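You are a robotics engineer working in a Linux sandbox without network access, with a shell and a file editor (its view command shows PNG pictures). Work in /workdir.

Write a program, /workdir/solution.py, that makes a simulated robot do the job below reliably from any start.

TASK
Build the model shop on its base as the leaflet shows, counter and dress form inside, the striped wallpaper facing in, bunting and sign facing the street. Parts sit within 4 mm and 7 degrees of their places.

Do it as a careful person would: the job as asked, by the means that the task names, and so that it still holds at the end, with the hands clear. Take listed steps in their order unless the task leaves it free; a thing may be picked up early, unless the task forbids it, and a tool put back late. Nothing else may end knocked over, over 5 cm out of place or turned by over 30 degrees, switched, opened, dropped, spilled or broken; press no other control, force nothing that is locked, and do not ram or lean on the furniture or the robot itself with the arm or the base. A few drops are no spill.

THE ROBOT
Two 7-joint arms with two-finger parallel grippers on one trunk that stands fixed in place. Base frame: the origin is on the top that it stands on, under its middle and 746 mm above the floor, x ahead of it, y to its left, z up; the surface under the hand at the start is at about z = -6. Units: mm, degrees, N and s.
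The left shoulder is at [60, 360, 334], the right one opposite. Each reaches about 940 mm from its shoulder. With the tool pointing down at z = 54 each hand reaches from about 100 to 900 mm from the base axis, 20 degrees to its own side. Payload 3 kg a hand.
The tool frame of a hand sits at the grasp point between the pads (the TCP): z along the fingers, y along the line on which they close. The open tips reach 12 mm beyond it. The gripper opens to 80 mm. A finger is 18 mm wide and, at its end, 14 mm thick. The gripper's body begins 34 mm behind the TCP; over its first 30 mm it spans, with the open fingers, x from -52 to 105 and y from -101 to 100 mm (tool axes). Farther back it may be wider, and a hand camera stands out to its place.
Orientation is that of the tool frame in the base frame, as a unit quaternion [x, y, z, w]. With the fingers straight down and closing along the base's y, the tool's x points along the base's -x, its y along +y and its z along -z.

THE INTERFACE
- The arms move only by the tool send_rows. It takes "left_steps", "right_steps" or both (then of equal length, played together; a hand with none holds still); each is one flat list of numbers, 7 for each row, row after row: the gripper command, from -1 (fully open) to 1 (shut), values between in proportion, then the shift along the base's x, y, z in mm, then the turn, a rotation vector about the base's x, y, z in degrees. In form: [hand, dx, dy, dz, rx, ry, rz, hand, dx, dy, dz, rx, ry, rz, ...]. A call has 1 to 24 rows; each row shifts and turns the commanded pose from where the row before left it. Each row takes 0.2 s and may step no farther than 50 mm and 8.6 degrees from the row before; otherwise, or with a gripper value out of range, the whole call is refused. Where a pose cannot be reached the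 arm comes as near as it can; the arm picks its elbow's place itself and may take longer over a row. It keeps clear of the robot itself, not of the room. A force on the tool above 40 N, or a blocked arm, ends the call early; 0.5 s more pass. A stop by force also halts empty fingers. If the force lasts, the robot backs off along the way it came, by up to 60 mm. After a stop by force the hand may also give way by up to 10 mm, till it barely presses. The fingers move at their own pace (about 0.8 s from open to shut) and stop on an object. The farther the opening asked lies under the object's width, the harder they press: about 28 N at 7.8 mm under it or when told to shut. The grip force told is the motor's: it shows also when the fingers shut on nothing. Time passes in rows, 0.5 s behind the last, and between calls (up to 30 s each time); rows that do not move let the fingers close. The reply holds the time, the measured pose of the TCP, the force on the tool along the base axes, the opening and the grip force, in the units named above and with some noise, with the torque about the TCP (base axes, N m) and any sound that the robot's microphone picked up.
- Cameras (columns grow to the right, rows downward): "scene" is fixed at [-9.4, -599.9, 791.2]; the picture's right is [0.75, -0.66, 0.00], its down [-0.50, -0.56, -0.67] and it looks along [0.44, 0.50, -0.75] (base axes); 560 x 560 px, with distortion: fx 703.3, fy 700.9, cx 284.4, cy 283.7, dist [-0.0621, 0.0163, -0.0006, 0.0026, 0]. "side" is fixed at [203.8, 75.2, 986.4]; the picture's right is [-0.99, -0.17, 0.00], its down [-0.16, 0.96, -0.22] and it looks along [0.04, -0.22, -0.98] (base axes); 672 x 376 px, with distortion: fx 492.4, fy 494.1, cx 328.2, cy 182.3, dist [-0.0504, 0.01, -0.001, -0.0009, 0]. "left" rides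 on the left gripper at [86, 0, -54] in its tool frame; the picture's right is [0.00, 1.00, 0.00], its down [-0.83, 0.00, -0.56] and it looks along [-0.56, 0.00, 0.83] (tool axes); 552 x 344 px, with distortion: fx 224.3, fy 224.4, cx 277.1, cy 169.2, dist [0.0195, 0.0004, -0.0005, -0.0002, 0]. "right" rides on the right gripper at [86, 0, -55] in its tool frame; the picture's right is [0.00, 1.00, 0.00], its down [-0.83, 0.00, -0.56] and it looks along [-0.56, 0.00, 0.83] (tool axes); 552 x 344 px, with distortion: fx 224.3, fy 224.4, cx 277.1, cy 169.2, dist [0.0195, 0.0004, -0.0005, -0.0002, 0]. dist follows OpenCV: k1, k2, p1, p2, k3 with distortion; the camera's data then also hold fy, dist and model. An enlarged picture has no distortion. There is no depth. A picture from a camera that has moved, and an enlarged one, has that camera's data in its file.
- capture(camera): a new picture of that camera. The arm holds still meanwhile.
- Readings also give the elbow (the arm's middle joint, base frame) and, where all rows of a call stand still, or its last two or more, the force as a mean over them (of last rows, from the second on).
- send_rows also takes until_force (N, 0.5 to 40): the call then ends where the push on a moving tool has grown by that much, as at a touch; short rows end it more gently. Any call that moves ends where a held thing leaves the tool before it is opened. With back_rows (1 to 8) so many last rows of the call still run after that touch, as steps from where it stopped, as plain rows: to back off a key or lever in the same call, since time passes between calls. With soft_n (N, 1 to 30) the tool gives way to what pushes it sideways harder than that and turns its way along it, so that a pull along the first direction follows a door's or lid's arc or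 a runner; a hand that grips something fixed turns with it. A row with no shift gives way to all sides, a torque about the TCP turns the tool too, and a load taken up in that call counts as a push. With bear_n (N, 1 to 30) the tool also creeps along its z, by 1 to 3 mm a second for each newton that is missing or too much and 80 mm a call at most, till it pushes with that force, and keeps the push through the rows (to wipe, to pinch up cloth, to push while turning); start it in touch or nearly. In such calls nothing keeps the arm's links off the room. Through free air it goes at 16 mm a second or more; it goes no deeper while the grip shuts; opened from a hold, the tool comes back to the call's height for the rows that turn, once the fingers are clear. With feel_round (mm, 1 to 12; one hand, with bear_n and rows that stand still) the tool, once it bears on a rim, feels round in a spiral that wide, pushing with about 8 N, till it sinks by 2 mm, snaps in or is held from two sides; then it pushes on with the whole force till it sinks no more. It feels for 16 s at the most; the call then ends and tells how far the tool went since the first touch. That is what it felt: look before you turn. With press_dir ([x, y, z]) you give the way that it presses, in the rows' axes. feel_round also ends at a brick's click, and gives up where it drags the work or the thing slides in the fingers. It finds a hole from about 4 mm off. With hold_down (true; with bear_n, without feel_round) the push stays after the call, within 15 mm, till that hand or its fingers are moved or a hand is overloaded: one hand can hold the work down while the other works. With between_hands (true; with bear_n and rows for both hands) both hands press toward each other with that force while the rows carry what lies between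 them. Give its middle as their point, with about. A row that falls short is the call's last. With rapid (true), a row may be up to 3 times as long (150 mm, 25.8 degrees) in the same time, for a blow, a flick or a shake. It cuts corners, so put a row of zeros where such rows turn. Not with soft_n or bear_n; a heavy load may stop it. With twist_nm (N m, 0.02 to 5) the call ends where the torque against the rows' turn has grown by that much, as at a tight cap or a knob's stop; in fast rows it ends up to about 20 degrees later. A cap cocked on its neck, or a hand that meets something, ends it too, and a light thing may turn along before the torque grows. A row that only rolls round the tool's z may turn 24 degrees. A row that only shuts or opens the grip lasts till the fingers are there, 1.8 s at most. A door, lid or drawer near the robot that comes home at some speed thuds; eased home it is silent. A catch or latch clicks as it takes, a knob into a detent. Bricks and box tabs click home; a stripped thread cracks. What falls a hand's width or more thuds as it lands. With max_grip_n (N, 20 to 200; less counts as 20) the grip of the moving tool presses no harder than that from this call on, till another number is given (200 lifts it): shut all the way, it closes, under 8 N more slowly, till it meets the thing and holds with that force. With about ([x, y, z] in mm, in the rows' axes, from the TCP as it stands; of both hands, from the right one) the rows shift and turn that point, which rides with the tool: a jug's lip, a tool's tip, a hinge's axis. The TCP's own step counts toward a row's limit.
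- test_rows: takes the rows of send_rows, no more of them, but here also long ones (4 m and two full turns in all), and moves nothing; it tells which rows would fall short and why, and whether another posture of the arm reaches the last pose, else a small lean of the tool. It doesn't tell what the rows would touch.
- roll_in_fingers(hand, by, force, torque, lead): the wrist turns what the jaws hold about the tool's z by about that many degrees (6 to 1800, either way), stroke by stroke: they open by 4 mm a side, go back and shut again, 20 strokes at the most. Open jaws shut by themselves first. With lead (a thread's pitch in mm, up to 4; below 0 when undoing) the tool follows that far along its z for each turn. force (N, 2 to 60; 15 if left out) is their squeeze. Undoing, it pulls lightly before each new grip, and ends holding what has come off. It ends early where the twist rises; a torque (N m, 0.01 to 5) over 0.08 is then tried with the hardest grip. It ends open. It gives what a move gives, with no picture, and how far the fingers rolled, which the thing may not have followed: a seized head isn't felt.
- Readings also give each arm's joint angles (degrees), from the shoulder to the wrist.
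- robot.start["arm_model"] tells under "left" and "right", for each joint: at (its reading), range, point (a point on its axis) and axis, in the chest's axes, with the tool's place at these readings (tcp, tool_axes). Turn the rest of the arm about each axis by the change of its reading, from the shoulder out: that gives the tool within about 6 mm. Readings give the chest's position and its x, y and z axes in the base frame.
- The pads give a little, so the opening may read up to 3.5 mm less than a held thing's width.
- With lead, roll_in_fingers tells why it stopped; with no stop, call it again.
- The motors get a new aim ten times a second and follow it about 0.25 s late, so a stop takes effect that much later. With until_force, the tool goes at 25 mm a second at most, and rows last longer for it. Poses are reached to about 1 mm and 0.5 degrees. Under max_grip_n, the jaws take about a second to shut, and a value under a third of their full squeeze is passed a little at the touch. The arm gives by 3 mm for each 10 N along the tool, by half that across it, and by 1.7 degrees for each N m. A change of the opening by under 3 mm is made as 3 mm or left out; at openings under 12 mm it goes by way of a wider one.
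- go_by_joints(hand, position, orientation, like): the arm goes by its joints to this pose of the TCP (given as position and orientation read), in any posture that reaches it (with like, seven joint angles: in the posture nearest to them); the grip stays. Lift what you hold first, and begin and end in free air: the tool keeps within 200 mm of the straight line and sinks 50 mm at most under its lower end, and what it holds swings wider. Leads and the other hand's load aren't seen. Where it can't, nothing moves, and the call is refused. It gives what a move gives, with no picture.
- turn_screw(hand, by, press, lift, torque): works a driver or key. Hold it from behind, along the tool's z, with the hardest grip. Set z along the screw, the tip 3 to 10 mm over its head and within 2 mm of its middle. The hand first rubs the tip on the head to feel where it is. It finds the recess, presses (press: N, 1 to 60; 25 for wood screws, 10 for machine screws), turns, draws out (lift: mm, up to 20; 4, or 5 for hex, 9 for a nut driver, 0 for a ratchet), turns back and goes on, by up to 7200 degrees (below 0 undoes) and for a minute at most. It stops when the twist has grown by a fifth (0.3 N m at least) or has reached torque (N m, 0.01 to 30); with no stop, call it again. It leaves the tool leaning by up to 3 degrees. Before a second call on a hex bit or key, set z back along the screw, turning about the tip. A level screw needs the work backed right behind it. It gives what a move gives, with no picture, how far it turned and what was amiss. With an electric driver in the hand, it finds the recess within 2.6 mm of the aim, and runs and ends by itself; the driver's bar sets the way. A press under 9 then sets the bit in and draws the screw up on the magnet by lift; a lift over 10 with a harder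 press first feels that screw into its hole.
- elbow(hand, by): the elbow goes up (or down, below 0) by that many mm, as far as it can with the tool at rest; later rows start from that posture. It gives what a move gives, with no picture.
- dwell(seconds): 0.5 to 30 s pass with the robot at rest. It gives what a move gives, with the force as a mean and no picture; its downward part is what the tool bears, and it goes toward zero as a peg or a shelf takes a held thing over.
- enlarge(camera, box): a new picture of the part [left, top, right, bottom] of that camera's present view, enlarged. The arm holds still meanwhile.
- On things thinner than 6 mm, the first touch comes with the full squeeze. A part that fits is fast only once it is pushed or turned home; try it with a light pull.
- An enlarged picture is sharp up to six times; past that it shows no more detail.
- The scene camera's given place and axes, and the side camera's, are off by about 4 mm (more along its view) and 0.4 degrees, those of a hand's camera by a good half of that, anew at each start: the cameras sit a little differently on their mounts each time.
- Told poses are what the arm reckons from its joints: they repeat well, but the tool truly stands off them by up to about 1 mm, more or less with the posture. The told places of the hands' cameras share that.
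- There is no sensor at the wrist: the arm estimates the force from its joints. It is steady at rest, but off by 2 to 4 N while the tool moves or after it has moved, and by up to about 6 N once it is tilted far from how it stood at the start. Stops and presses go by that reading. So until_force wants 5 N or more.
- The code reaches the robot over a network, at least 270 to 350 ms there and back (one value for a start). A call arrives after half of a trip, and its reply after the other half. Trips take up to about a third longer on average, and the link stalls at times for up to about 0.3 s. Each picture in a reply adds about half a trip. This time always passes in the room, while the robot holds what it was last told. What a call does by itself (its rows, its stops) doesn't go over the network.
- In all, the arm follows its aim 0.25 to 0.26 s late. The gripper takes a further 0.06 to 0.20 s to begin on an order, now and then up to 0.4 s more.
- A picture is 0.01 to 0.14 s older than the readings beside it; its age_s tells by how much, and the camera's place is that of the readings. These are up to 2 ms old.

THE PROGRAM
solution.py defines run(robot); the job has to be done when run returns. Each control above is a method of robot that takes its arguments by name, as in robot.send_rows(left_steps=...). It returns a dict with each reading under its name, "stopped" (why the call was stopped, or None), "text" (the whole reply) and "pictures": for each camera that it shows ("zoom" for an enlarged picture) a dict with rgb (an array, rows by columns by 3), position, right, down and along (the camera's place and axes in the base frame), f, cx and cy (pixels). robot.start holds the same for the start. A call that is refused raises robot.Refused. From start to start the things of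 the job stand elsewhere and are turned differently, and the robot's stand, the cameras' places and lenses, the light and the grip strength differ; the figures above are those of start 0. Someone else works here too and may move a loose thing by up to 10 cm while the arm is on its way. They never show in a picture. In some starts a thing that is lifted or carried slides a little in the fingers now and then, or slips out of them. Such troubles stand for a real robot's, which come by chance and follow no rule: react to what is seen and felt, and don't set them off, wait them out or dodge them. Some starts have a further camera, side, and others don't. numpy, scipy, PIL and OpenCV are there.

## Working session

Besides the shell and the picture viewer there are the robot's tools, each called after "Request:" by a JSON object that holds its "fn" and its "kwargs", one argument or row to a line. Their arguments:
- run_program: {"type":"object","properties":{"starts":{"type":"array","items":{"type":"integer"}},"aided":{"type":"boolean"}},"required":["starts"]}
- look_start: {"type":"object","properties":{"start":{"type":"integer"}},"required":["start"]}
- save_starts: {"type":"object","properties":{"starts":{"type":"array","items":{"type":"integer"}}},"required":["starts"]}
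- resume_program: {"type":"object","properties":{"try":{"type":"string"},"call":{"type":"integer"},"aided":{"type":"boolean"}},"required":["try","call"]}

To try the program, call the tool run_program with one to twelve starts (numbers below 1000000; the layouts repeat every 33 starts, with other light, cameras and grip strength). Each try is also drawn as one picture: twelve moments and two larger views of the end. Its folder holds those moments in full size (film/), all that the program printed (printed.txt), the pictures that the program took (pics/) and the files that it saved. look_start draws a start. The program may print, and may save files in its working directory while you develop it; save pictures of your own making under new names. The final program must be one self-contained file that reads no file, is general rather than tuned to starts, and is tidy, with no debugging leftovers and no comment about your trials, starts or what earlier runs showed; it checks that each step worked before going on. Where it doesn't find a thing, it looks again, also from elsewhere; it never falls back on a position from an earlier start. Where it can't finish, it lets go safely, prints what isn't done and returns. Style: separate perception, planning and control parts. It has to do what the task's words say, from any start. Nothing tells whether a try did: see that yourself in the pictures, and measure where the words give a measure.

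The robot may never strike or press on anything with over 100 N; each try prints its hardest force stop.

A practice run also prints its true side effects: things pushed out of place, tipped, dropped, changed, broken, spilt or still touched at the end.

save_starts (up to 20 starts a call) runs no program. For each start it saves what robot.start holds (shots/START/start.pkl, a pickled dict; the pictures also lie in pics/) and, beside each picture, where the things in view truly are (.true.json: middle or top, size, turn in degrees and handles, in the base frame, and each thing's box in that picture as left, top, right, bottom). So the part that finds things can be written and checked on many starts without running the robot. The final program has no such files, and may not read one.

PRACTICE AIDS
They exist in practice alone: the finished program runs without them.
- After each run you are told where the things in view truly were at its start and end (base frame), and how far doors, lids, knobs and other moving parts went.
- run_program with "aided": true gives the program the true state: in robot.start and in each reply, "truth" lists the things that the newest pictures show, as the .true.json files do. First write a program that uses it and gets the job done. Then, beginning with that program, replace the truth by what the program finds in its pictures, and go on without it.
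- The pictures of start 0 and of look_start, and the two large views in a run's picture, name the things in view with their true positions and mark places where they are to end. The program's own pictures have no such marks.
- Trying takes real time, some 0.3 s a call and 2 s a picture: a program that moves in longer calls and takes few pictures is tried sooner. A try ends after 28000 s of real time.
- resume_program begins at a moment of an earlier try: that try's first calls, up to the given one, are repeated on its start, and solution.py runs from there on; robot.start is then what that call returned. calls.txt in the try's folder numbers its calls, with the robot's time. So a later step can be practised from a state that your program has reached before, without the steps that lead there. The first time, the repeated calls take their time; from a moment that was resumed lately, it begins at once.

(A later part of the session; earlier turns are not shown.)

```bash
cd /workdir && cat dev/src/50_plan*
```

```text
# =============================================================================
# Planning: grasps
# =============================================================================

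LEANS = (0, 12, -12, 22, -22, 30, -30, 40, -40, 50, -50, 58, -58)
PICK_SPARE = 14.0
TIGHT_SPARE = 6.0
RELEASE_SPARE = 8.0
EASY = 2.5
PINCH_LEANS = (0, 15, -15, 30, -30, 45, -45, 54, -54, 62, -62)
PINCH_POSES = np.array([[pose(ry=lean) @ pose(z=-PAD_MIDDLE - back) for back in (0, 3.5, 6, 7.8)]
                        for lean in PINCH_LEANS])
MEETING = np.array([370.0, -30.0, 290.0])
STANDOFF = 120.0


@dataclass
class Access:
    """A straight way to a tool pose: the other arm's posture, the own one above, and the shift back up to it."""
    cost: float
    hand: str
    rest: np.ndarray
    above: np.ndarray
    lift: np.ndarray

    @property
    def target(self):
        return shifted(tool_pose(self.hand, self.above), -self.lift)


@dataclass
class Plan:
    """How a part is taken, and perhaps how it gets to a goal. grip is the tool's pose in the part's frame."""
    cost: float
    grip: np.ndarray
    width: float
    pick: Access
    place: Access = None
    goal: Goal = None
    turn: float = 0.0
    spare: float = PICK_SPARE


@dataclass
class Slide:
    """A thing's way over the table, the loose parts that stand in it, and the part by which it is drawn, if any."""
    thing: Thing
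    way: np.ndarray
    blockers: list
    handle: Part = None


def cheapest_first(plans):
    return sorted(plans, key=lambda plan: plan.cost)


def grips(part, lean):
    """(price, tool pose in the part's frame, width) of the ways to take a part from above."""
    tips = 4.3 * np.cos(np.radians(lean)) + 5 * abs(np.sin(np.radians(lean))) + 4.5
    for (x, z, direction, width), side in itertools.product(part.pads, (-90, 90)):
        height = max(z * part.scale, part.entry * part.scale + tips + 2)
        grip = pose(x * part.scale, 0, height) @ tool_frame(direction + side, lean) @ pose(z=-PAD_MIDDLE)
        if tool_gap(part.box(), HAND_BODY, grip) > 4:
            yield (lean / 22) ** 2 + abs(x) / 25 + (width > 30) * 0.5, grip, width * part.scale


def pinches(part):
    """(middle, closing axis, width) of the places, in nominal measures, at which a fallen part may be pinched."""
    shape, (length, width), (x_axis, y_axis, z_axis) = part.shape, part.shape.half, np.eye(3)
    for z in (TAB + 5, shape.top / 2, shape.top - 5) if shape.flat else (-2, 3, shape.top / 2, shape.top - 5):
        yield z * UP, x_axis, 2 * length
        for x in (0, length / 2, -length / 2, length - 5, 5 - length) if length > 15 else (0,):
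            yield np.array([x, 0, z]), y_axis, 2 * width
    yield shape.top / 2 * UP, z_axis, shape.top
    for x in (-length - 3, length + 3) if shape.flat else ():
        yield np.array([x, 0, (shape.top + TAB) / 2]), z_axis, shape.top - TAB


def fallen_grips(part, floor, spare):
    """(price, tool pose in the part's frame, width) of the ways to take a part as it lies."""
    up, found = part.pose[2, :3], []
    for (middle, axis, width), side, aside in itertools.product(pinches(part), (1, -1), (0, 6, -6)):
        if width * part.scale < 77 and abs(axis @ up) < 0.8:
            frame, middle, width = np.eye(4), middle * part.scale, width * part.scale
            down = unit(axis * (axis @ up) - up)
            frame[:3] = np.c_[np.cross(side * axis, down), side * axis, down, middle]
            options = frame @ pose(aside) @ PINCH_POSES
            clear = ((tool_gap(floor, hand_boxes(width, spare), part.pose @ options) > 1.2)
                     & (tool_gap(part.box(), HAND_BODY, options) > 4))
            price = norm(middle - part.box().poses[0, :3, 3]) / 25 + abs(aside) / 2
            found += [(price + (lean / 30) ** 2 + free.argmax() / 2, poses[free.argmax()], width)
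                      for lean, poses, free in zip(PINCH_LEANS, options, clear)
                      if free.any() and apply(inverse(poses[free.argmax()]), middle)[2] < 12]
    return sorted(found, key=first)


def takeovers(part, held, width):
    """The grips from above that a second hand can come to while the first has this grip."""
    giver = hand_boxes(width, RELEASE_SPARE)
    giver = giver.moved(held) + giver.moved(held @ pose(z=-30)) + giver.moved(held @ pose(z=-60))
    for price, grip, width in (option for lean in LEANS[:7] for option in grips(part, lean)):
        taker, way = hand_boxes(width, PICK_SPARE), np.array([grip @ pose(z=-back) for back in (0, 25, 50)])
        gap = min(tool_gap(giver, taker, way).min(), tool_gap(giver, HAND_BODY, way).min() / 3)
        if gap > 3:
            yield price + 6 / gap, grip, width


def presses(part, lean):
    """(price, tool pose in the part's frame, width) of the ways to set the shut finger tips on a part as it lies."""
    shape, fingers = part.shape, hand_boxes(0)[:8]
    widest = shape.profile[shape.profile[:, 0] > 0.8 * shape.half[0], 2]
    places = itertools.product((0, -0.7, 0.7) if shape.half[0] > 20 else [0],
                               (0.5, 0.25, 0.85) if shape.flat else [widest[:2].mean() / shape.top if shape.round else 0.5])
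    for (x, z), heading in itertools.product(places, range(0, 360, 30)):
        spot = part.at(x * shape.half[0], 0, z * shape.top)[:3, 3]
        options = np.array([shifted(tool_frame(heading, lean) @ pose(z=-9), spot + rise * UP) for rise in range(0, 45, 3)])
        clear = tool_gap(part.box().moved(part.pose), fingers, options) > 1
        if clear.any():
            yield (lean / 15) ** 2 + norm(spot - part.middle) / 15, inverse(part.pose) @ options[clear.argmax()], 0


def view_pose(target, heading, lean, distance):
    """The tool's pose at which its camera looks at the target."""
    frame = tool_frame(heading, lean)
    camera = frame @ pose(*CAMERA_IN_TOOL, ry=-CAMERA_TILT)
    return shifted(frame, target - camera[:3, 3] - distance * camera[:3, 2])


def blindness(tool, foot, clutter):
    """0 where a hand's camera sees a part's foot well; more where it looks along the part, or is hidden."""
    eye = apply(tool, CAMERA_IN_TOOL)
    return 1.5 * (angle_between(eye - foot[:3, 3], foot[:3, 2]) < 24) + 4 * clutter.hide(eye, apply(foot, [16 * UP]), 4)[0]


class Planner:
    """mishaps lists (hand, tool pose) of the approaches that went wrong, so that others are tried."""

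    def __init__(self, world):
        self.world, self.mishaps = world, []

    def view(self, hand, points, wishes, hiders, other_joints, near):
        """The posture that shows the points nearly as one of the wishes (heading, lean, distance) asks, or None."""
        space = Space(hand, self.world.clutter() + self.world.floor(), other_joints, hand_boxes(80))
        best = (np.inf, None)
        changes = itertools.product(np.arange(-45, 46, 22.5), (0, -17, 17, -34), (0, 50, 110, 200))
        changes = sorted((abs(c[0]) / 40 + abs(c[1]) / 15 + c[2] / 70, c) for c in changes)
        for (price, change), wish in itertools.product(changes, wishes):
            T = view_pose(points.mean(0), *np.add(wish, change))
            hidden = hiders.hide(apply(T, CAMERA_IN_TOOL), points).mean()
            price += 6 * hidden
            own_side = hand == "left" or T[1, 3] < 200
            if price + 1 < best[0] and hidden < 0.75 and own_side and tool_gap(space.obstacles, space.bare, T) > 30:
                found = space.best_posture([T], near)
                if found and found[0] + price < best[0]:
                    best = found[0] + price, found[1]
        return best[1]

    def lift(self, foot):
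        """The shift that takes a part from this pose to above everything near it, and away from the arms' feet."""
        height = max(50.0, self.world.table + 115 * self.world.base.scale + 20 - foot[2, 3])
        away = min((foot[:3, 3] - KEEP_OFF[:, :3]) * (1, 1, 0), key=norm)
        slants = norm(away) < 190 and foot[2, 3] < self.world.table + 3
        return height * (UP + 0.4 * slants * unit(away))

    def access(self, hand, poses, tool, lift, clutter, floor, most=np.inf):
        """The best way down to the first of the tool poses, on through them and up again, or None."""
        poses = np.reshape(poses, (-1, 4, 4))
        path = [shifted(poses[0], up) for up in np.linspace(lift, 0, 7)] + list(poses[1:])
        fingers, body = tool[:8], tool[8:]
        corners = body.moved(poses[0]).corners()
        over_strays = (self.world.room_at(corners) < 15) & (corners[:, 2] < self.world.table + 2 * STRAY_HEIGHT)
        if over_strays.any() or keep_off_gap(tool, poses).min() < 0 or tool_gap(floor + clutter, tool, poses).min() < 1.2:
            return None
        clearance = min(tool_gap(clutter, body, np.array(path)).min(), 3 * tool_gap(clutter, fingers, np.array(path)).min())
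        price, best = (max(11 - clearance, 0) / 5) ** 2, None
        price += 3 * sum(side == hand and norm((T - poses[0])[:3, 3]) < 15 and norm(turn_between(T, poses[0])) < 35
                         for side, T in self.mishaps)
        path = [path[0], path[4], *poses] + [shifted(poses[-1], lift)] * (len(poses) > 1)
        for k, rest in enumerate(RESTS[OTHER[hand]]):
            if clearance < 2.5 or price + 0.5 * k + 0.8 > (best.cost if best else most):
                break
            found = Space(hand, clutter + floor, rest, tool).best_posture(path)
            if found and (best is None or found[0] + price + 0.5 * k < best.cost):
                best = Access(found[0] + price + 0.5 * k, hand, rest, found[1], lift)
        return best

    def surroundings(self, part):
        return self.world.clutter([part] + [self.world.things[part.support]] * part.shape.round), self.world.floor()

    def grasp(self, hand, part, foot, grip, tool, around, most=np.inf):
        """The best access to a part whose foot is at this pose, or None."""
        price = 0 if part.shape.flat else blindness(foot @ grip, foot, around[0])
        found = self.access(hand, foot @ grip, tool, self.lift(foot), *around, most - price)
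        return found and replace(found, cost=found.cost + price)

    def plans(self, part, goal):
        """Ways to carry the part to the goal; the best first."""
        around, known, plans = self.surroundings(part), {}, []

        def access(hand, foot, grip, width, spare):
            key = (hand, spare, round(width), *((foot @ grip)[:3].round(2) + 0.0).ravel())
            if key not in known:
                known[key] = self.grasp(hand, part, foot, grip, hand_boxes(width, spare), around)
            return known[key]

        def endings(price, hand, grip, width, pick=None):
            places = {turn: access(hand, goal.pose(turn), grip, width, RELEASE_SPARE) for turn in goal.turns}
            return cheapest_first(Plan(price + place.cost + travel((pick or place).above, place.above) / 400,
                                       grip, width, pick, place, goal, turn) for turn, place in places.items() if place)

        if hold := part.hold:
            from_above = hold.pose[2, 2] < -0.5 and abs(hold.pose[1, 2]) < 0.2
            return endings(0, hold.hand, inverse(hold.pose), hold.width) if from_above else []
        for lean in LEANS if part.tilt < 3 else ():
            for (price, grip, width), hand in itertools.product(grips(part, lean), OTHER):
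                if len(plans) < 3 or cheapest_first(plans)[0].cost > price + 1.5:
                    if pick := access(hand, part.pose, grip, width, PICK_SPARE):
                        plans += endings(price + pick.cost, hand, grip, width, pick)[:1]
        return cheapest_first(plans)

    def reach_cost(self, part, foot, enough, most):
        """How awkward it is to hold the part at this pose; exact only between enough and most."""
        around, spare = self.surroundings(part), PICK_SPARE if foot is part.pose else RELEASE_SPARE
        for lean in LEANS:
            if most > max(enough, (lean / 22) ** 2):
                for (price, grip, width), hand in itertools.product(grips(part, lean), OTHER):
                    found = most > enough and self.grasp(hand, part, foot, grip, hand_boxes(width, spare), around, most - price)
                    most = min(most, price + found.cost) if found else most
        return most

    def hemmed_in(self):
        """The loose parts that would be hard to take up once the shop has grown."""
        world, hemmed = self.world.imagined(), []
        for part, original in zip(world.parts, self.world.parts):
            if part.loose:
                later = Planner(world).reach_cost(part, part.pose, 8, 20)
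                if later > 8 and self.reach_cost(original, original.pose, 0, 20) < later - 2:
                    hemmed.append(original)
            part.pose = world.seated_pose(part)
        return hemmed

    def awkwardness(self, base_pose, most, aside=()):
        """How awkward the seats would be, all told, with the base at this pose and some parts set aside."""
        world = self.world.imagined()
        world.base.pose = base_pose
        steps, total = [], 0.0
        for part, original in zip(world.parts, self.world.parts):
            steps.append((part, None if original in aside else part.pose))
            part.pose = world.seated_pose(part)
        for part, before in reversed(steps):
            if total < most and not part.placed:
                seat, part.pose = part.pose, before
                cost = Planner(world).reach_cost(part, seat, EASY, EASY + min(12, most - total))
                total += max(cost - EASY, 0) * (1.5 if part.berth else 1)
        return total

    def slides(self, thing, moves):
        """For each move (x, y, turn), the way with the fewest loose parts in it, or None."""
        world = self.world
        loose = [part for part in world.parts if part is not thing and part.loose]
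        fixed = world.clutter([thing, *loose, *world.riders(thing)]) + world.boards(thing) + COLUMNS
        room = min(8.0, tool_gap(fixed, thing.box(), thing.pose) - 0.5)
        share, rim = np.linspace(0, 1, 11), thing.shape.rings[-1] * thing.scale
        for x, y, turn in moves:
            options = []
            for gone, turned in ((share, share), (np.minimum(2 * share, 1), np.maximum(2 * share - 1, 0))):
                way = np.array([slid(thing.pose, x * a, y * a, turn * b) for a, b in zip(gone, turned)])
                bare = world.room_at(way[:, None, :3, 3] + rim @ way[:, :3, :3].swapaxes(1, 2)) > 0
                if tool_gap(fixed, thing.box(), way).min() > room and bare.sum(1).min() >= bare[0].sum():
                    gaps = [tool_gap(part.box().moved(part.pose), thing.box(), way) for part in loose]
                    options.append(Slide(thing, way, [part for part, gap in zip(loose, gaps)
                                                      if gap.min() < min(10, gap[0] - 0.5)]))
            yield min(options, key=lambda slide: len(slide.blockers), default=None)

    def base_slide(self):
        """A slide of the base, by a part seated in it, that brings the seats into easy reach; None if it needs none."""
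        world, base = self.world, self.world.base
        handles = [world.things[name] for name in ("counter", "long wall", "roof") if world.things[name].placed]
        best, most = None, self.awkwardness(base.pose, 40) - 1
        if most < 2.5 or not handles:
            return None
        steps = np.arange(-200, 201, 25)
        moves = np.array(list(itertools.product(steps, steps, range(-120, 121, 15))))
        ends = np.array([slid(base.pose, *move) for move in moves])
        elbow_room = (ends @ np.transpose([(-78, -190, 90, 1), (-18, -190, 90, 1), (60, -110, 60, 1),
                                           (-90, 50, 60, 1), (90, 50, 60, 1)]))[:, :3].swapaxes(1, 2)
        crowding = (np.maximum(180 - COLUMNS.distances(elbow_room).min(-1), 0) ** 2
                    + 2 * np.maximum(90 - world.backdrop.distances(elbow_room).min(-1), 0) ** 2).sum(1) / 6000
        effort = norm(moves) / 150 + np.maximum(norm(ends[:, :2, 3] - WORK_MIDDLE) - 150, 0) / 40
        order = np.argsort(crowding + effort)
        order = order[tool_gap(world.boards(base) + world.backdrop + COLUMNS, base.box(), ends[order]) > 3][:500]
        options = [(k, replace(slide, handle=handles[-1]), effort[k] + 0.8 * len(slide.blockers))
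                   for k, slide in zip(order, self.slides(base, moves[order])) if slide]
        tried = []
        for k, slide, price in sorted(options, key=lambda option: crowding[option[0]] + option[2]):
            if len(tried) < 25 and price + 1.5 < most and all(norm(moves[k] - other) > 38 for other in tried):
                tried.append(moves[k])
                cost = price + self.awkwardness(ends[k], most - price, slide.blockers)
                if cost < most - 0.2 and self.pulls(slide):
                    best, most = slide, cost
        return best

    def freeing_slide(self, part):
        """A slide that takes a loose part to where a hand can get round it, or at least out of its corner; or None."""
        moves = [(*apply(pose(rz=heading), (length, 0, 0))[:2], 0) for length in (35, 60, 90, 120) for heading in range(0, 360, 30)]
        slides = sorted(filter(None, self.slides(part, moves)),
                        key=lambda slide: len(slide.blockers) + norm((slide.way[-1] - part.pose)[:3, 3]) / 60)
        for slide in slides:
            world = self.world.imagined()
            for blocker in slide.blockers:
                world.things[blocker.name].pose = None
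            moved, planner = world.things[part.name], Planner(world)
            moved.pose = slide.way[-3]
            ways = planner.rescues(moved) if part.tilt > 3 else planner.plans(moved, world.seat(moved))
            if ways and self.pulls(slide):
                return slide
        tall = self.world.clutter([part]) + COLUMNS
        slides.sort(key=lambda slide: -tall.distances(slide.way[-1, :3, 3] + 60 * UP).min())
        return next((slide for slide in slides[:12] if not slide.blockers and self.pulls(slide)), None)

    def pulls(self, slide):
        """Plans that draw a thing along by a handle, or else with the finger tips on its top; the best first."""
        world, part, plans = self.world, slide.handle or slide.thing, []
        riders = [rider for rider in world.riders(slide.thing) if rider is not part]
        around = world.clutter([part, *slide.blockers, *riders]), world.floor()
        way, holds = slide.way @ inverse(slide.way[0]) @ part.pose, grips if slide.handle else presses
        for lean in LEANS:
            for (price, grip, width), hand in itertools.product(holds(part, lean), OTHER):
                spare = width and PICK_SPARE
                tool = hand_boxes(width, spare)
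                if tool_gap(blocks(riders), tool, part.pose @ grip) > 1.2:
                    found = self.access(hand, way @ grip, tool, self.lift(part.pose), *around)
                    plans += [Plan(price + found.cost, grip, width, found, spare=spare)] if found else []
            if len(plans) > 2:
                break
        return cheapest_first(plans)

    def free_spots(self, part, keep_free=Boxes.spanning()):
        """Places on the table, well apart, where the hands have room round the part; the best first."""
        world, chosen = self.world, []
        spots = np.array([(x, y, world.table) for x in range(130, 540, 15) for y in range(-480, 300, 15)])
        shop = Boxes.spanning((-85, 85, -50, 55, 0, 110)).moved(world.base.pose)
        tall = (world.clutter([part]) + COLUMNS + shop).distances(spots + 55 * UP).min(1)
        low = (world.clutter([part]) + world.boards() + ROBOT_FEET + keep_free).distances(spots + 10 * UP).min(1)
        low = np.minimum(low, world.room_at(spots))
        merit = np.minimum(tall, 130) + np.minimum(low, 120) - norm(spots[:, :2] - WORK_MIDDLE) / 6
        for k in np.argsort(-merit):
            if low[k] > 25 and len(chosen) < 6 and all(norm(spots[k] - other) > 70 for other in chosen):
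                chosen.append(spots[k])
        return chosen

    def set_aside(self, part, keep_free=Boxes.spanning()):
        """Ways to stand the part on a free spot; the best first."""
        ways, taken = [], self.world.clutter([part]) + self.world.boards() + ROBOT_FEET + keep_free
        for count, spot in enumerate(self.free_spots(part, keep_free)):
            if count < 2 or not ways:
                foot = pose(*spot, rz=yaw_of(part.pose))
                turns = [turn for turn in range(0, 360, 30) if tool_gap(taken, part.box(), foot @ pose(rz=turn)) > 12]
                ways += self.plans(part, Goal(None, foot, tuple(turns)))[:3]
        return cheapest_first(ways)

    def lay_downs(self, part):
        """Ways to lay a held part on a free spot, tilted as it was taken up; the best first."""
        world, hold, ways = self.world, part.hold, []
        clutter, floor, tool = world.clutter([part]), world.floor(), hand_boxes(hold.width, RELEASE_SPARE)
        for (rank, spot), turn in itertools.product(enumerate(self.free_spots(part)), range(0, 360, 30)):
            laid = replace(part, pose=pose(rz=turn) @ hold.taken)
            lowest = min(laid.vertices()[:, 2].min(), tool.moved(laid.pose @ inverse(hold.pose)).corners(1.5)[:, 2].min())
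            laid.pose = shifted(laid.pose, spot - (*laid.middle[:2], lowest))
            room = tool_gap(clutter + world.boards() + ROBOT_FEET, part.box(), laid.pose)
            if room > 5 and (rank < 2 or not ways):
                found = self.access(hold.hand, laid.pose @ inverse(hold.pose), tool, self.lift(pose(*spot)), clutter, floor)
                ways += [replace(found, cost=found.cost + rank + 40 / room)] if found else []
        return cheapest_first(ways)

    def rescues(self, part):
        """Ways to take up a fallen part, best so that the other hand can take it over; the best first."""
        clutter, floor, plans = self.world.clutter([part]), self.world.floor(), []
        options = [(price + extra, grip, width, spare) for extra, spare in ((0, PICK_SPARE), (2, TIGHT_SPARE))
                   for price, grip, width in fallen_grips(part, floor, spare)]
        for price, grip, width, spare in sorted(options, key=first):
            if plans and price > cheapest_first(plans)[0].cost - 1.5:
                break
            tool, lift = part.pose @ grip, self.lift(pose(*part.middle[:2], part.corners()[:, 2].min()))
            lift = norm(lift) * unit(lift - tool[:3, 1] * (tool[:3, 1] @ lift))
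            ways = [self.access(hand, tool, hand_boxes(width, spare), lift, clutter, floor) for hand in OTHER]
            if any(ways):
                price += min(map(first, takeovers(part, grip, width)), default=8)
                plans += [Plan(price + way.cost, grip, width, way, spare=spare) for way in ways if way]
        return cheapest_first(plans)

    def handovers(self, part):
        """Ways for the other hand to take over a held part, with a grip by which it can be set down."""
        world, hold = self.world, part.hold
        giver, taker, held = hold.hand, OTHER[hold.hand], inverse(hold.pose)
        obstacles = world.clutter([part]) + world.floor()
        giving = Space(giver, obstacles, RESTS[taker][0], hand_boxes(hold.width))
        inward = {"left": unit((0.2, -1, -0.7)), "right": unit((0.2, 1, -0.7))}
        poses = np.tile(pose(*MEETING), (1500, 1, 1))
        poses[:, :3, :3] = Rotation.random(len(poses), 0).as_matrix()
        poses = poses @ inverse(part.box().poses[0])
        plans = []
        for price, grip, width in sorted(takeovers(part, held, hold.width), key=first)[:12]:
            taking = Space(taker, obstacles, RESTS[giver][0], hand_boxes(width, PICK_SPARE))
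            ease = sum(T[:, :3, 2] @ inward[hand] + 0.3 * T[:, 2, 0] for hand, T in ((giver, poses @ held), (taker, poses @ grip)))
            options = []
            for T in [part.pose, *poses[np.argsort(-ease)[:60:4]]]:
                give = giving.best_posture([T @ held, T @ held @ pose(z=-STANDOFF)])
                take = give and taking.best_posture([T @ grip @ pose(z=-STANDOFF), T @ grip])
                if take and Space(taker, obstacles, give[1], taking.bare).gap(take[1]) > 0:
                    options.append(Access(give[0] + take[0] + 2 * (T is not part.pose), taker, give[1], take[1],
                                          -STANDOFF * (T @ grip)[:3, 2]))
            if options:
                access = cheapest_first(options)[0]
                plans.append(Plan(price + access.cost + self.onward_cost(part, Hold(taker, inverse(grip), width)),
                                  grip, width, access))
        return cheapest_first(plans)

    def onward_cost(self, part, hold):
        """How awkward it would be to seat a part that is held like this."""
        world = self.world.imagined()
        twin = world.things[part.name]
        twin.hold = hold
        for detour, goal in zip((0, 4), world.sockets(twin)):
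            if plans := Planner(world).plans(twin, goal):
                return detour + min(plans[0].cost, 5)
        return 10 if part.berth else 5
```

```bash
cd /workdir && cat dev/src/60_rig* dev/src/65_motion* dev/src/70_eyes*
```

```text
# =============================================================================
# Control
# =============================================================================

class Trouble(Exception):
    """A step did not go as planned."""


class OutOfReach(Trouble):
    """The robot would not go where a plan wanted it."""


class Lost(Trouble):
    """A thing is not where it was believed to be."""

    def __init__(self, thing):
        super().__init__(f"the {thing.name} is not where it was")
        self.thing = thing


class Dropped(Lost):
    """A part has slipped out of the fingers."""


class Blocked(Trouble):
    """A held part did not go home."""

    def __init__(self, part):
        super().__init__(f"the {part.name} does not go home")
        self.part = part


class Rig:
    """The robot's controls, in poses and postures. aim is the pose that each hand was last told."""

    def __init__(self, robot):
        self.robot, self.reply = robot, robot.start
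        self.aim = {hand: self.pose(hand) for hand in OTHER}
        self.opening = {hand: 80.0 for hand in OTHER}
        self.mount = {hand: np.zeros(6) for hand in OTHER}
        self.lens = {hand: Picture(robot.start["pictures"][hand], self.mount[hand]) for hand in OTHER}
        self.camera_in_tool = {hand: inverse(self.aim[hand]) @ self.lens[hand].told for hand in OTHER}

    @property
    def stop(self):
        return self.reply.get("stopped") or ""

    def pose(self, hand):
        T = pose(*self.reply[hand + "_position"])
        T[:3, :3] = Rotation.from_quat(self.reply[hand + "_orientation"]).as_matrix()
        return T

    def joints(self, hand):
        return np.array(self.reply[hand + "_joint angles"])

    def width(self, hand):
        return self.reply[hand + "_width"]

    def force(self, hand):
        return np.array(self.reply[hand + "_contact_force"])

    def body(self, hand):
        """Blocks that cover this arm with its hand, and the fixed parts of the robot."""
        links = BALL_LINK <= 6
        balls = np.c_[arm_balls(hand, self.joints(hand))[links], BALL_RADIUS[links]]
        cubes = Boxes.spanning(*[np.add.outer(ball[:3], (-ball[3], ball[3])) for ball in balls])
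        return cubes + hand_boxes(self.width(hand)).moved(self.pose(hand)) + COLUMNS

    def steps(self, hand, rows):
        return {hand + "_steps": [float(value) for row in rows for value in (1 - self.opening[hand] / 40, *row)]}

    def change_to(self, hand, T):
        return np.r_[(T - self.aim[hand])[:3, 3], turn_between(self.aim[hand], T)]

    def move(self, hand, T, step=30.0, touch=None, bear=None):
        """Go straight to T in rows of this length; with touch, stop at that force. Tells whether it was stopped."""
        options = {name: force for name, force in (("until_force", touch), ("bear_n", bear)) if force}
        start, change = self.aim[hand], self.change_to(hand, T)
        count = int(max(norm(change[:3]) / step, norm(change[3:]) / min(8, step / 2))) + 1
        for done in range(0, count, 24):
            rows = self.steps(hand, [change / count] * min(24, count - done))
            self.reply = self.robot.send_rows(**rows, **options)
            if self.stop:
                now = self.pose(hand)
                gone = change * (np.r_[(now - start)[:3, 3], turn_between(start, now)] @ change) / (change @ change + 1e-9)
                on_line = pose(*(start[:3, 3] + gone[:3]), *gone[3:]) @ shifted(start, -start[:3, 3])
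                self.aim[hand] = on_line if "row's line" in self.stop else now
                return True
        self.aim[hand] = T if norm((T - self.pose(hand))[:3, 3]) < 6 else self.pose(hand)
        return False

    def follow(self, hand, poses, touch):
        """Go through the places of these poses, a row to each, and stop at that force. Tells whether it was stopped."""
        start = self.aim[hand]
        places = np.array([start, *poses])[:, :3, 3]
        rows = np.pad(np.diff(places, axis=0), ((0, 0), (0, 3)))
        self.reply = self.robot.send_rows(**self.steps(hand, rows), until_force=touch)
        self.aim[hand] = shifted(start, (self.pose(hand)[:3, 3] if self.stop else places[-1]) - places[0])
        return bool(self.stop)

    def require_reach(self, hand, T):
        rows = self.steps(hand, [self.change_to(hand, T) / 6] * 6)
        text = self.robot.test_rows(**rows)["text"]
        if "fall short" in text:
            note("UNREACHED", text)  #DBG
            raise OutOfReach(f"the {hand} hand does not reach {T[:3, 3].round()}")

    def set_opening(self, hand, opening):
        self.opening[hand] = float(np.clip(opening, 0, 80))
        self.reply = self.robot.send_rows(**self.steps(hand, np.zeros((3, 6))))
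        return self.width(hand)

    def go(self, hand, joints):
        """One move by the joints; tells whether the robot took it on."""
        T = tool_pose(hand, joints)
        try:
            self.reply = self.robot.go_by_joints(
                hand=hand, position=T[:3, 3].tolist(), like=joints.tolist(),
                orientation=Rotation.from_matrix(T[:3, :3]).as_quat().tolist())
        except self.robot.Refused:
            return False
        self.aim[hand] = self.pose(hand) if self.stop else T
        return True

    def enlarge(self, hand, box):
        reply = self.robot.enlarge(camera=hand, box=[int(round(edge)) for edge in box])
        picture = Picture(reply["pictures"]["zoom"], self.mount[hand])
        picture.tool = picture.told @ inverse(self.camera_in_tool[hand])
        picture.robot = finger_outline(self.width(hand)).moved(picture.tool) + self.body(OTHER[hand])
        return picture

    def look(self, hand, points=None, least=1.0, most=5.0):
        """A picture of the hand's camera round the points, enlarged by a factor between least and most."""
        lens = self.lens[hand]
        low, high = np.zeros(2), lens.size
        if points is not None:
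            pixels = lens.pixels(apply(inverse(self.pose(hand) @ self.camera_in_tool[hand]), points))
            low, high = np.clip([pixels.min(0) - 5, pixels.max(0) + 5], 0, lens.size)
        half = lens.size / 2 * np.clip(((high - low) / lens.size).max(), 1 / most, 1 / least)
        middles = itertools.product(*([(a + b) / 2] if b - a < 2.2 * h else np.linspace(a + h, b - h, int((b - a) / h / 1.92) + 1)
                                      for a, b, h in zip(low, high, half)))
        tiles = [self.enlarge(hand, (*(middle - half), *(middle + half)))
                 for middle in np.clip(list(middles), half, lens.size - half)]
        return stitched(tiles) if len(tiles) > 1 else tiles[0]

EMPTY_WIDTH = 1.2


class Mover:
    """Moves the arms through the free space of the world."""

    def __init__(self, rig, world):
        self.rig, self.world = rig, world

    def space(self, hand):
        world, part = self.world, self.world.held(hand)
        return Space(hand, world.clutter([part]) + world.floor(), self.rig.joints(OTHER[hand]),
                     hand_boxes(self.rig.width(hand)), part and part.box().moved(part.hold.pose))

    def check_load(self, hand):
        """Keep track of what the hand holds, and notice when it has left the fingers."""
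        part = self.world.held(hand)
        if part:
            part.pose = self.rig.pose(hand) @ part.hold.pose
            if "left the tool" in self.rig.stop:
                self.rig.set_opening(hand, 0)
            if self.rig.width(hand) < EMPTY_WIDTH:
                part.hold, part.pose = None, pose(*part.middle[:2], self.world.table)
                raise Dropped(part)

    def go(self, hand, goal):
        """Take the arm to a posture along a free route."""
        for attempt in range(4):
            start = self.rig.joints(hand)
            if np.abs(start - goal).max() < 1:
                return
            route = self.space(hand).route(start, goal, attempt)
            if route is None:
                continue
            hops = []
            for a, b in zip([start] + route, route):
                count = int(travel(a, b) * (attempt + 1) / 110) + 1
                hops += list(np.linspace(a, b, count + 1)[1:])
            if all(self.hop(hand, posture) for posture in hops):
                return
        raise OutOfReach(f"there is no free way for the {hand} arm")

    def hop(self, hand, posture):
        """A short move by the joints, taken back if the arm meets something; tells whether the robot took it on."""
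        before = self.rig.joints(hand)
        if not self.rig.go(hand, posture):
            return False
        self.check_load(hand)
        if self.rig.stop:
            self.rig.go(hand, before)
            raise OutOfReach(f"the {hand} arm has met something")
        return True

    def park(self, hand, rest=None):
        """Take an arm out of the other one's way."""
        rest = RESTS[hand][0] if rest is None else rest
        if np.abs(self.rig.joints(hand) - rest).max() > 15:
            try:
                self.go(hand, rest)
            except OutOfReach:
                self.go(OTHER[hand], RESTS[OTHER[hand]][0])
                self.go(hand, rest)

    def rise(self, hand, z):
        now = self.rig.aim[hand]
        if now[2, 3] < z:
            self.rig.move(hand, shifted(now, (z - now[2, 3]) * UP))



WIDE = (5, 3, 2, 1.2, 0.7, 0.5)
NARROW = WIDE[2:]
TABLE = np.array([(20, -660), (620, 320)])
# (hand, x, y, heading) of the looks straight down that together cover the table.
STATIONS = [("left", 300, 70, 0), ("left", 330, -170, 0), ("right", 380, -330, 0), ("right", 270, -590, -20)]
# (heading, lean, distance) of views.
CALIBRATION_VIEWS = [(-135, -30, 170), (-90, 0, 290), (-20, -30, 300), (20, 5, 190), (90, -30, 170), (135, 0, 220)]
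WIDE_VIEWS = [(-100, -12, 330), (0, -25, 330), (100, -12, 330)]
CLOSE_VIEWS = [(-115, 0, 240), (0, 0, 240), (115, 0, 240)]
SURE = 0.72


class Eyes:
    """Takes pictures with the hands' cameras and keeps the world up to date."""

    def __init__(self, rig, world, planner, mover):
        self.rig, self.world, self.planner, self.mover = rig, world, planner, mover
        self.calibrated, self.vain_searches = set(), 0
        self.station_shifts = itertools.cycle([(0, 0, 0), (60, 40, -70), (-40, -40, 60)])

    def aim(self, hand, points, *wishes, hiders=Boxes.spanning()):
        """Point a hand's camera at the points; tells whether it could."""
        rig = self.rig
        posture = self.planner.view(hand, np.atleast_2d(points), wishes, hiders + rig.body(OTHER[hand]),
                                    rig.joints(OTHER[hand]), rig.joints(hand))
        if posture is None:
            return False
        try:
            self.mover.go(hand, posture)
        except OutOfReach:
            return False
        return True

    def overview(self, zoom=2.85):
        """Pictures of the whole table, each time from other places."""
        pictures, shift = [], next(self.station_shifts)
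        for hand, *station in STATIONS:
            x, y, heading = np.add(station, shift)
            if not self.world.held(hand):
                self.mover.park(OTHER[hand])
                if self.aim(hand, (x, y, 0), (heading, -CAMERA_TILT, 430)):
                    pictures.append(self.rig.look(hand, least=zoom))
        return pictures

    def look_round(self, points, views, least=1.0, hiders=Boxes.spanning()):
        """Pictures of the points from several sides, from others after a search in vain; by the nearer free hand."""
        pictures = {}
        for hand in sorted(OTHER, reverse=bool(points[:, 1].mean() < -120)):
            if len(pictures) < len(views) and not self.world.held(hand):
                self.mover.park(OTHER[hand])
                for view in views:
                    wish = np.add(view, (wrap(45 * self.vain_searches, 115), 0, 0))
                    if view not in pictures and self.aim(hand, points, wish, hiders=hiders):
                        pictures[view] = self.rig.look(hand, points, least)
        return list(pictures.values())

    def survey(self):
        """Find the kit, calibrate the cameras on its base, and map what else is on the table."""
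        world, pictures = self.world, self.overview()
        if len(self.calibrated) < 2:
            self.calibrated.clear()
            self.find_base(pictures)
        for hand in sorted(set(OTHER) - self.calibrated, reverse=True):
            self.calibrate(hand)
        finder = Finder(world, pictures)
        for thing in sorted(world.things.values(), key=lambda thing: -norm(thing.shape.half)):
            if thing.pose is None:
                sightings = finder.upright(thing, TABLE)
                best, second, *_ = [*map(first, sightings), 0, 0]
                note("sighted", thing.name, best, second, truth_miss(replace(thing, pose=sightings[0][1]), pictures[0]) if sightings else "")  #DBG
                if best > max(SURE, second + 0.2):
                    world.move(thing, sightings[0][1])
                else:
                    self.accept(thing, self.examine(thing, sightings))
        map_table(world, pictures)
        HOOK("survey", self, pictures)  #DBG

    def find_base(self, pictures):
        """Find the base and its rough size, in single pictures since the cameras do not yet agree."""
        world, found = self.world, []
        for scale, picture in itertools.product((0.95, 1.0, 1.05), pictures[1:3]):
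            world.set_scale(scale)
            found += [(merit, T, scale) for merit, T in Finder(world, [picture]).upright(world.base, TABLE)]
        if not found:
            raise Trouble("the base is not to be seen")
        _, world.base.pose, scale = max(found, key=first)
        world.set_scale(scale)

    def calibrate(self, hand):
        world, base = self.world, self.world.base
        self.mover.park(OTHER[hand])
        pictures = [self.rig.look(hand, base.corners()) for view in CALIBRATION_VIEWS
                    if self.aim(hand, base.corners(), view)]
        HOOK("cal", self, pictures)  #DBG
        sigmas = [1, 1, 0.5, 0.1, 0.1, 0.5, 0.003] if self.calibrated else [4, 4, 6, 0.1, 0.1, 2, 0.03]
        fits = [fit_mount(base, pictures, sigmas, rise) for rise in ([0] if self.calibrated else range(-12, 13, 4))]
        note("  shares", [round(float(f[0].share), 2) for f in fits], [round(float(f[1].pose[2, 3]), 1) for f in fits])  #DBG
        fit, twin, mount = max(fits, key=lambda found: found[0].share)
        if fit.share < 0.85:
            raise Trouble(f"the {hand} camera does not show the base clearly")
        base.pose, self.rig.mount[hand][:] = twin.pose, mount
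        note("calibrated", hand, len(pictures), twin.scale, self.rig.mount[hand], truth_miss(twin, pictures[0]))  #DBG
        world.set_scale(twin.scale)
        world.table = base.at(z=-BASE_HEIGHT)[2, 3]
        self.calibrated.add(hand)

    def search(self, thing):
        """Find a thing anew: round where it was, or else all over the table."""
        world, found = self.world, []
        if thing.pose is not None:
            area = thing.middle[:2] + np.array([[-140], [140]])
            points = np.array([(x, y, world.table + 20) for x, y in itertools.product(*area.T)])
            finder = Finder(world, self.look_round(points, WIDE_VIEWS, least=3.8))
            HOOK("wide", self, finder.pictures, thing, area)  #DBG
            found = self.examine(thing, [(0, thing.pose)] * thing.placed + finder.anyhow(thing, area))
        if max(map(first, found), default=0) < SURE:
            finder = Finder(world, self.overview(3.8))
            HOOK("all", self, finder.pictures, thing, TABLE)  #DBG
            found += self.examine(thing, finder.anyhow(thing, TABLE, 810000))
        self.accept(thing, found)

    def examine(self, thing, sightings):
        """New sightings, from close looks at the places of the best ones, up to the first that is sure."""
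        visited, found = [], []
        for _, T in sightings:
            twin = replace(thing, pose=T)
            if len(visited) == 4 or max(map(first, found), default=0) >= SURE:
                break
            if all(norm(twin.middle - place) > 15 for place in visited):
                visited.append(twin.middle)
                found += self.close_look(thing, twin)
        return found

    def close_look(self, thing, guess):
        """The best sighting near a guess, if there is any."""
        world = self.world
        hiders = blocks(part for part in world.parts if part is not thing and part.carrier and not thing.shape.holes)
        finder = Finder(world, self.look_round(guess.corners(15), CLOSE_VIEWS, hiders=hiders))
        area = guess.middle[:2] + np.array([[-15], [15]])
        HOOK("close", self, finder.pictures, thing, area)  #DBG
        found = finder.anyhow(thing, area, 60000, [guess.pose])[:1]
        for merit, T in found: note("examined", thing.name, merit, replace(thing, pose=T).tilt, truth_miss(replace(thing, pose=T), finder.pictures[0]))  #DBG
        return found

    def accept(self, thing, sightings):
        """Take the best sighting for true; also a less clear one after searches in vain, or where it was seated."""
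        sightings = [(merit + 0.25 * (thing.placed and norm((T - thing.pose)[:3, 3]) < 3), T) for merit, T in sightings]
        merit, T = max(sightings, key=first, default=(0, None))
        if merit < SURE - 0.06 * min(self.vain_searches, 3):
            self.vain_searches += 1
            raise Lost(thing)
        if isinstance(thing, Part):
            self.world.lodge(thing, settled(thing.shape, self.facing(thing, T) if thing.printed else T))
        else:
            self.world.move(thing, T)
        self.vain_searches = 0

    def facing(self, part, T):
        """The pose of a panel, turned round if its print is seen to be on the other side."""
        twin, blockers = replace(part, pose=T), self.world.blockers(part)
        views = [(yaw_of(T @ pose(rz=side)), 15 - 30 * abs(T[2, 1]), 220) for side in (90, -90)]
        pictures = self.look_round(twin.corners(3), views, hiders=blockers)
        faces = [face for picture in pictures if (face := print_contrast(twin, picture, blockers))]
        for face in faces: note("  face", part.name, *face)  #DBG
        if not faces:
            self.vain_searches += 1
            raise Lost(part)
        vote = sum(side * np.clip(np.log(contrast / PRINT_CONTRAST), -1, 2) for side, contrast in faces)
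        return T @ pose(rz=180) if vote * part.printed < 0 else T

    def locate(self, thing, pictures, reaches):
        """Correct the place and turn of a resting thing by the pictures, and take along what stands in it."""
        world, twin = self.world, copy.copy(thing)
        fit = fit_standing(twin, pictures, world.blockers(thing), reaches)
        shot(twin, pictures[-1], world.blockers(thing), fit)  #DBG
        if fit.worst_share < 0.4:
            raise Lost(thing)
        world.move(thing, slid(thing.pose, *fit.values[[0, 1, 5]]))

    def sight(self, hand, thing, reaches, earlier=()):
        """Correct the pose of a thing in a hand's view, by way of the board that it stands in."""
        board = self.world.board_under(thing)
        picture = self.rig.look(hand, board.corners(6))
        self.locate(board, [*earlier, picture], reaches)
        return picture

    def confirm(self, part, pictures):
        """Check that a part is where it is believed to be, as far as the pictures show it."""
        shares = []
        for picture in pictures:
            twin = copy.copy(part)
            fit = fit_pose(twin, [picture], (0.5, 0.5, 0.8, 2, 2, 1), self.world.blockers(part), WIDE[1:], part.pose)
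            if sum(map(len, fit.met)) > 25:
                shot(twin, picture, self.world.blockers(part), fit)  #DBG
                shares.append(fit.worst_share * (norm(twin.middle - part.middle) < 4))
        note("confirm", part.name, max(shares, default=-1.0))  #DBG
        if max(shares, default=1) < 0.42:
            raise Lost(part)

    def review(self):
        """Look at the shop from all sides, and check each part that was seated."""
        world = self.world
        pictures = self.look_round(np.r_[world.base.corners(), world.base.corners() + 110 * UP], CLOSE_VIEWS)
        for picture in pictures:
            self.align(picture, world.base)
        for part in world.parts:
            if part.placed:
                self.confirm(part, pictures)

    def align(self, picture, board, *more):
        """Take the arm's own error out of a picture, by the board in it and in more pictures from the same place."""
        twin = copy.copy(board)
        fit = fit_standing(twin, [picture, *more], self.world.blockers(board), WIDE)
        note("  aligned", fit.values, fit.share)  #DBG
        if fit.share > 0.55:
            picture.told = board.pose @ inverse(twin.pose) @ picture.told

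    def refit_hold(self, part, tool, pictures, sigmas, reaches, **guesses):
        """Correct how a part sits in the fingers, if the pictures show it well enough. Tells whether they did."""
        part.pose, blockers = tool @ part.hold.pose, self.world.blockers(part)
        fit = fit_held(part, tool, pictures, sigmas, blockers, reaches, **guesses)
        for picture in pictures: shot(part, picture, blockers, fit)  #DBG
        if len(pictures) > 1: note("inspected", fit.share, (part.pose - tool @ part.hold.pose)[:3, 3], turn_between(tool @ part.hold.pose, part.pose))  #DBG
        if sure := fit.share > 0.42:
            part.hold.pose = inverse(tool) @ part.pose
        part.pose = tool @ part.hold.pose
        return sure

    def check_hold(self, part, picture, reaches):
        """See in its own hand's picture how a part sits. A panel shows its edge alone, and nothing along its face."""
        side_on = not part.shape.flat and not blindness(picture.tool, part.pose, self.world.clutter([part]))
        sigmas = (1.2, 0.4, 0.7, 0.3, 3, 0.5) if side_on else (1.2, 0.4, 0, 0.3, 0.5, 0.5)
        if part.shape.flat:
            sigmas = (0, 0.4, 0, 0.3, 0, 0.5)
        sags = range(0, 13, 3) if side_on else [0]
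        return self.refit_hold(part, picture.tool, [picture], sigmas, reaches, sags=sags)

    def inspect(self, part, board=None, swings=(0, -10, 10, -25, 25)):
        """Have the other hand's camera see from two sides how a held part hangs, and stands to a board."""
        rig, hand = self.rig, part.hold.hand
        self.mover.check_load(hand)
        watcher, pictures = OTHER[hand], [rig.look(hand, part.corners(12))]
        back, across = rig.joints(watcher), yaw_of(rig.pose(hand) @ pose(rz=90))
        for side in (-45, 45):
            wishes = [(across + side, 30, 260), (across + side + 180, 30, 260)]
            if part.tilt > 30:
                wishes += [(side / 2, 15, 260), (2 * side, 15, 260)]
            if self.aim(watcher, part.vertices(), *wishes, hiders=self.world.blockers(part)):
                pictures.append(rig.look(watcher, part.corners(max(swings)), most=6))
                if board:
                    self.align(pictures[-1], board, rig.look(watcher, board.corners(6)))
        if len(pictures) < 3: note("NOVIEW", len(pictures))  #DBG
        self.mover.check_load(hand)
        if len(pictures) > 1:
            self.refit_hold(part, pictures[0].tool, pictures, (3, 0.4, 3, 0.3, 6, 0.5), WIDE,
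                            sags=(0, -6, 6, 12, 18), swings=swings)
        self.mover.go(watcher, back)
```

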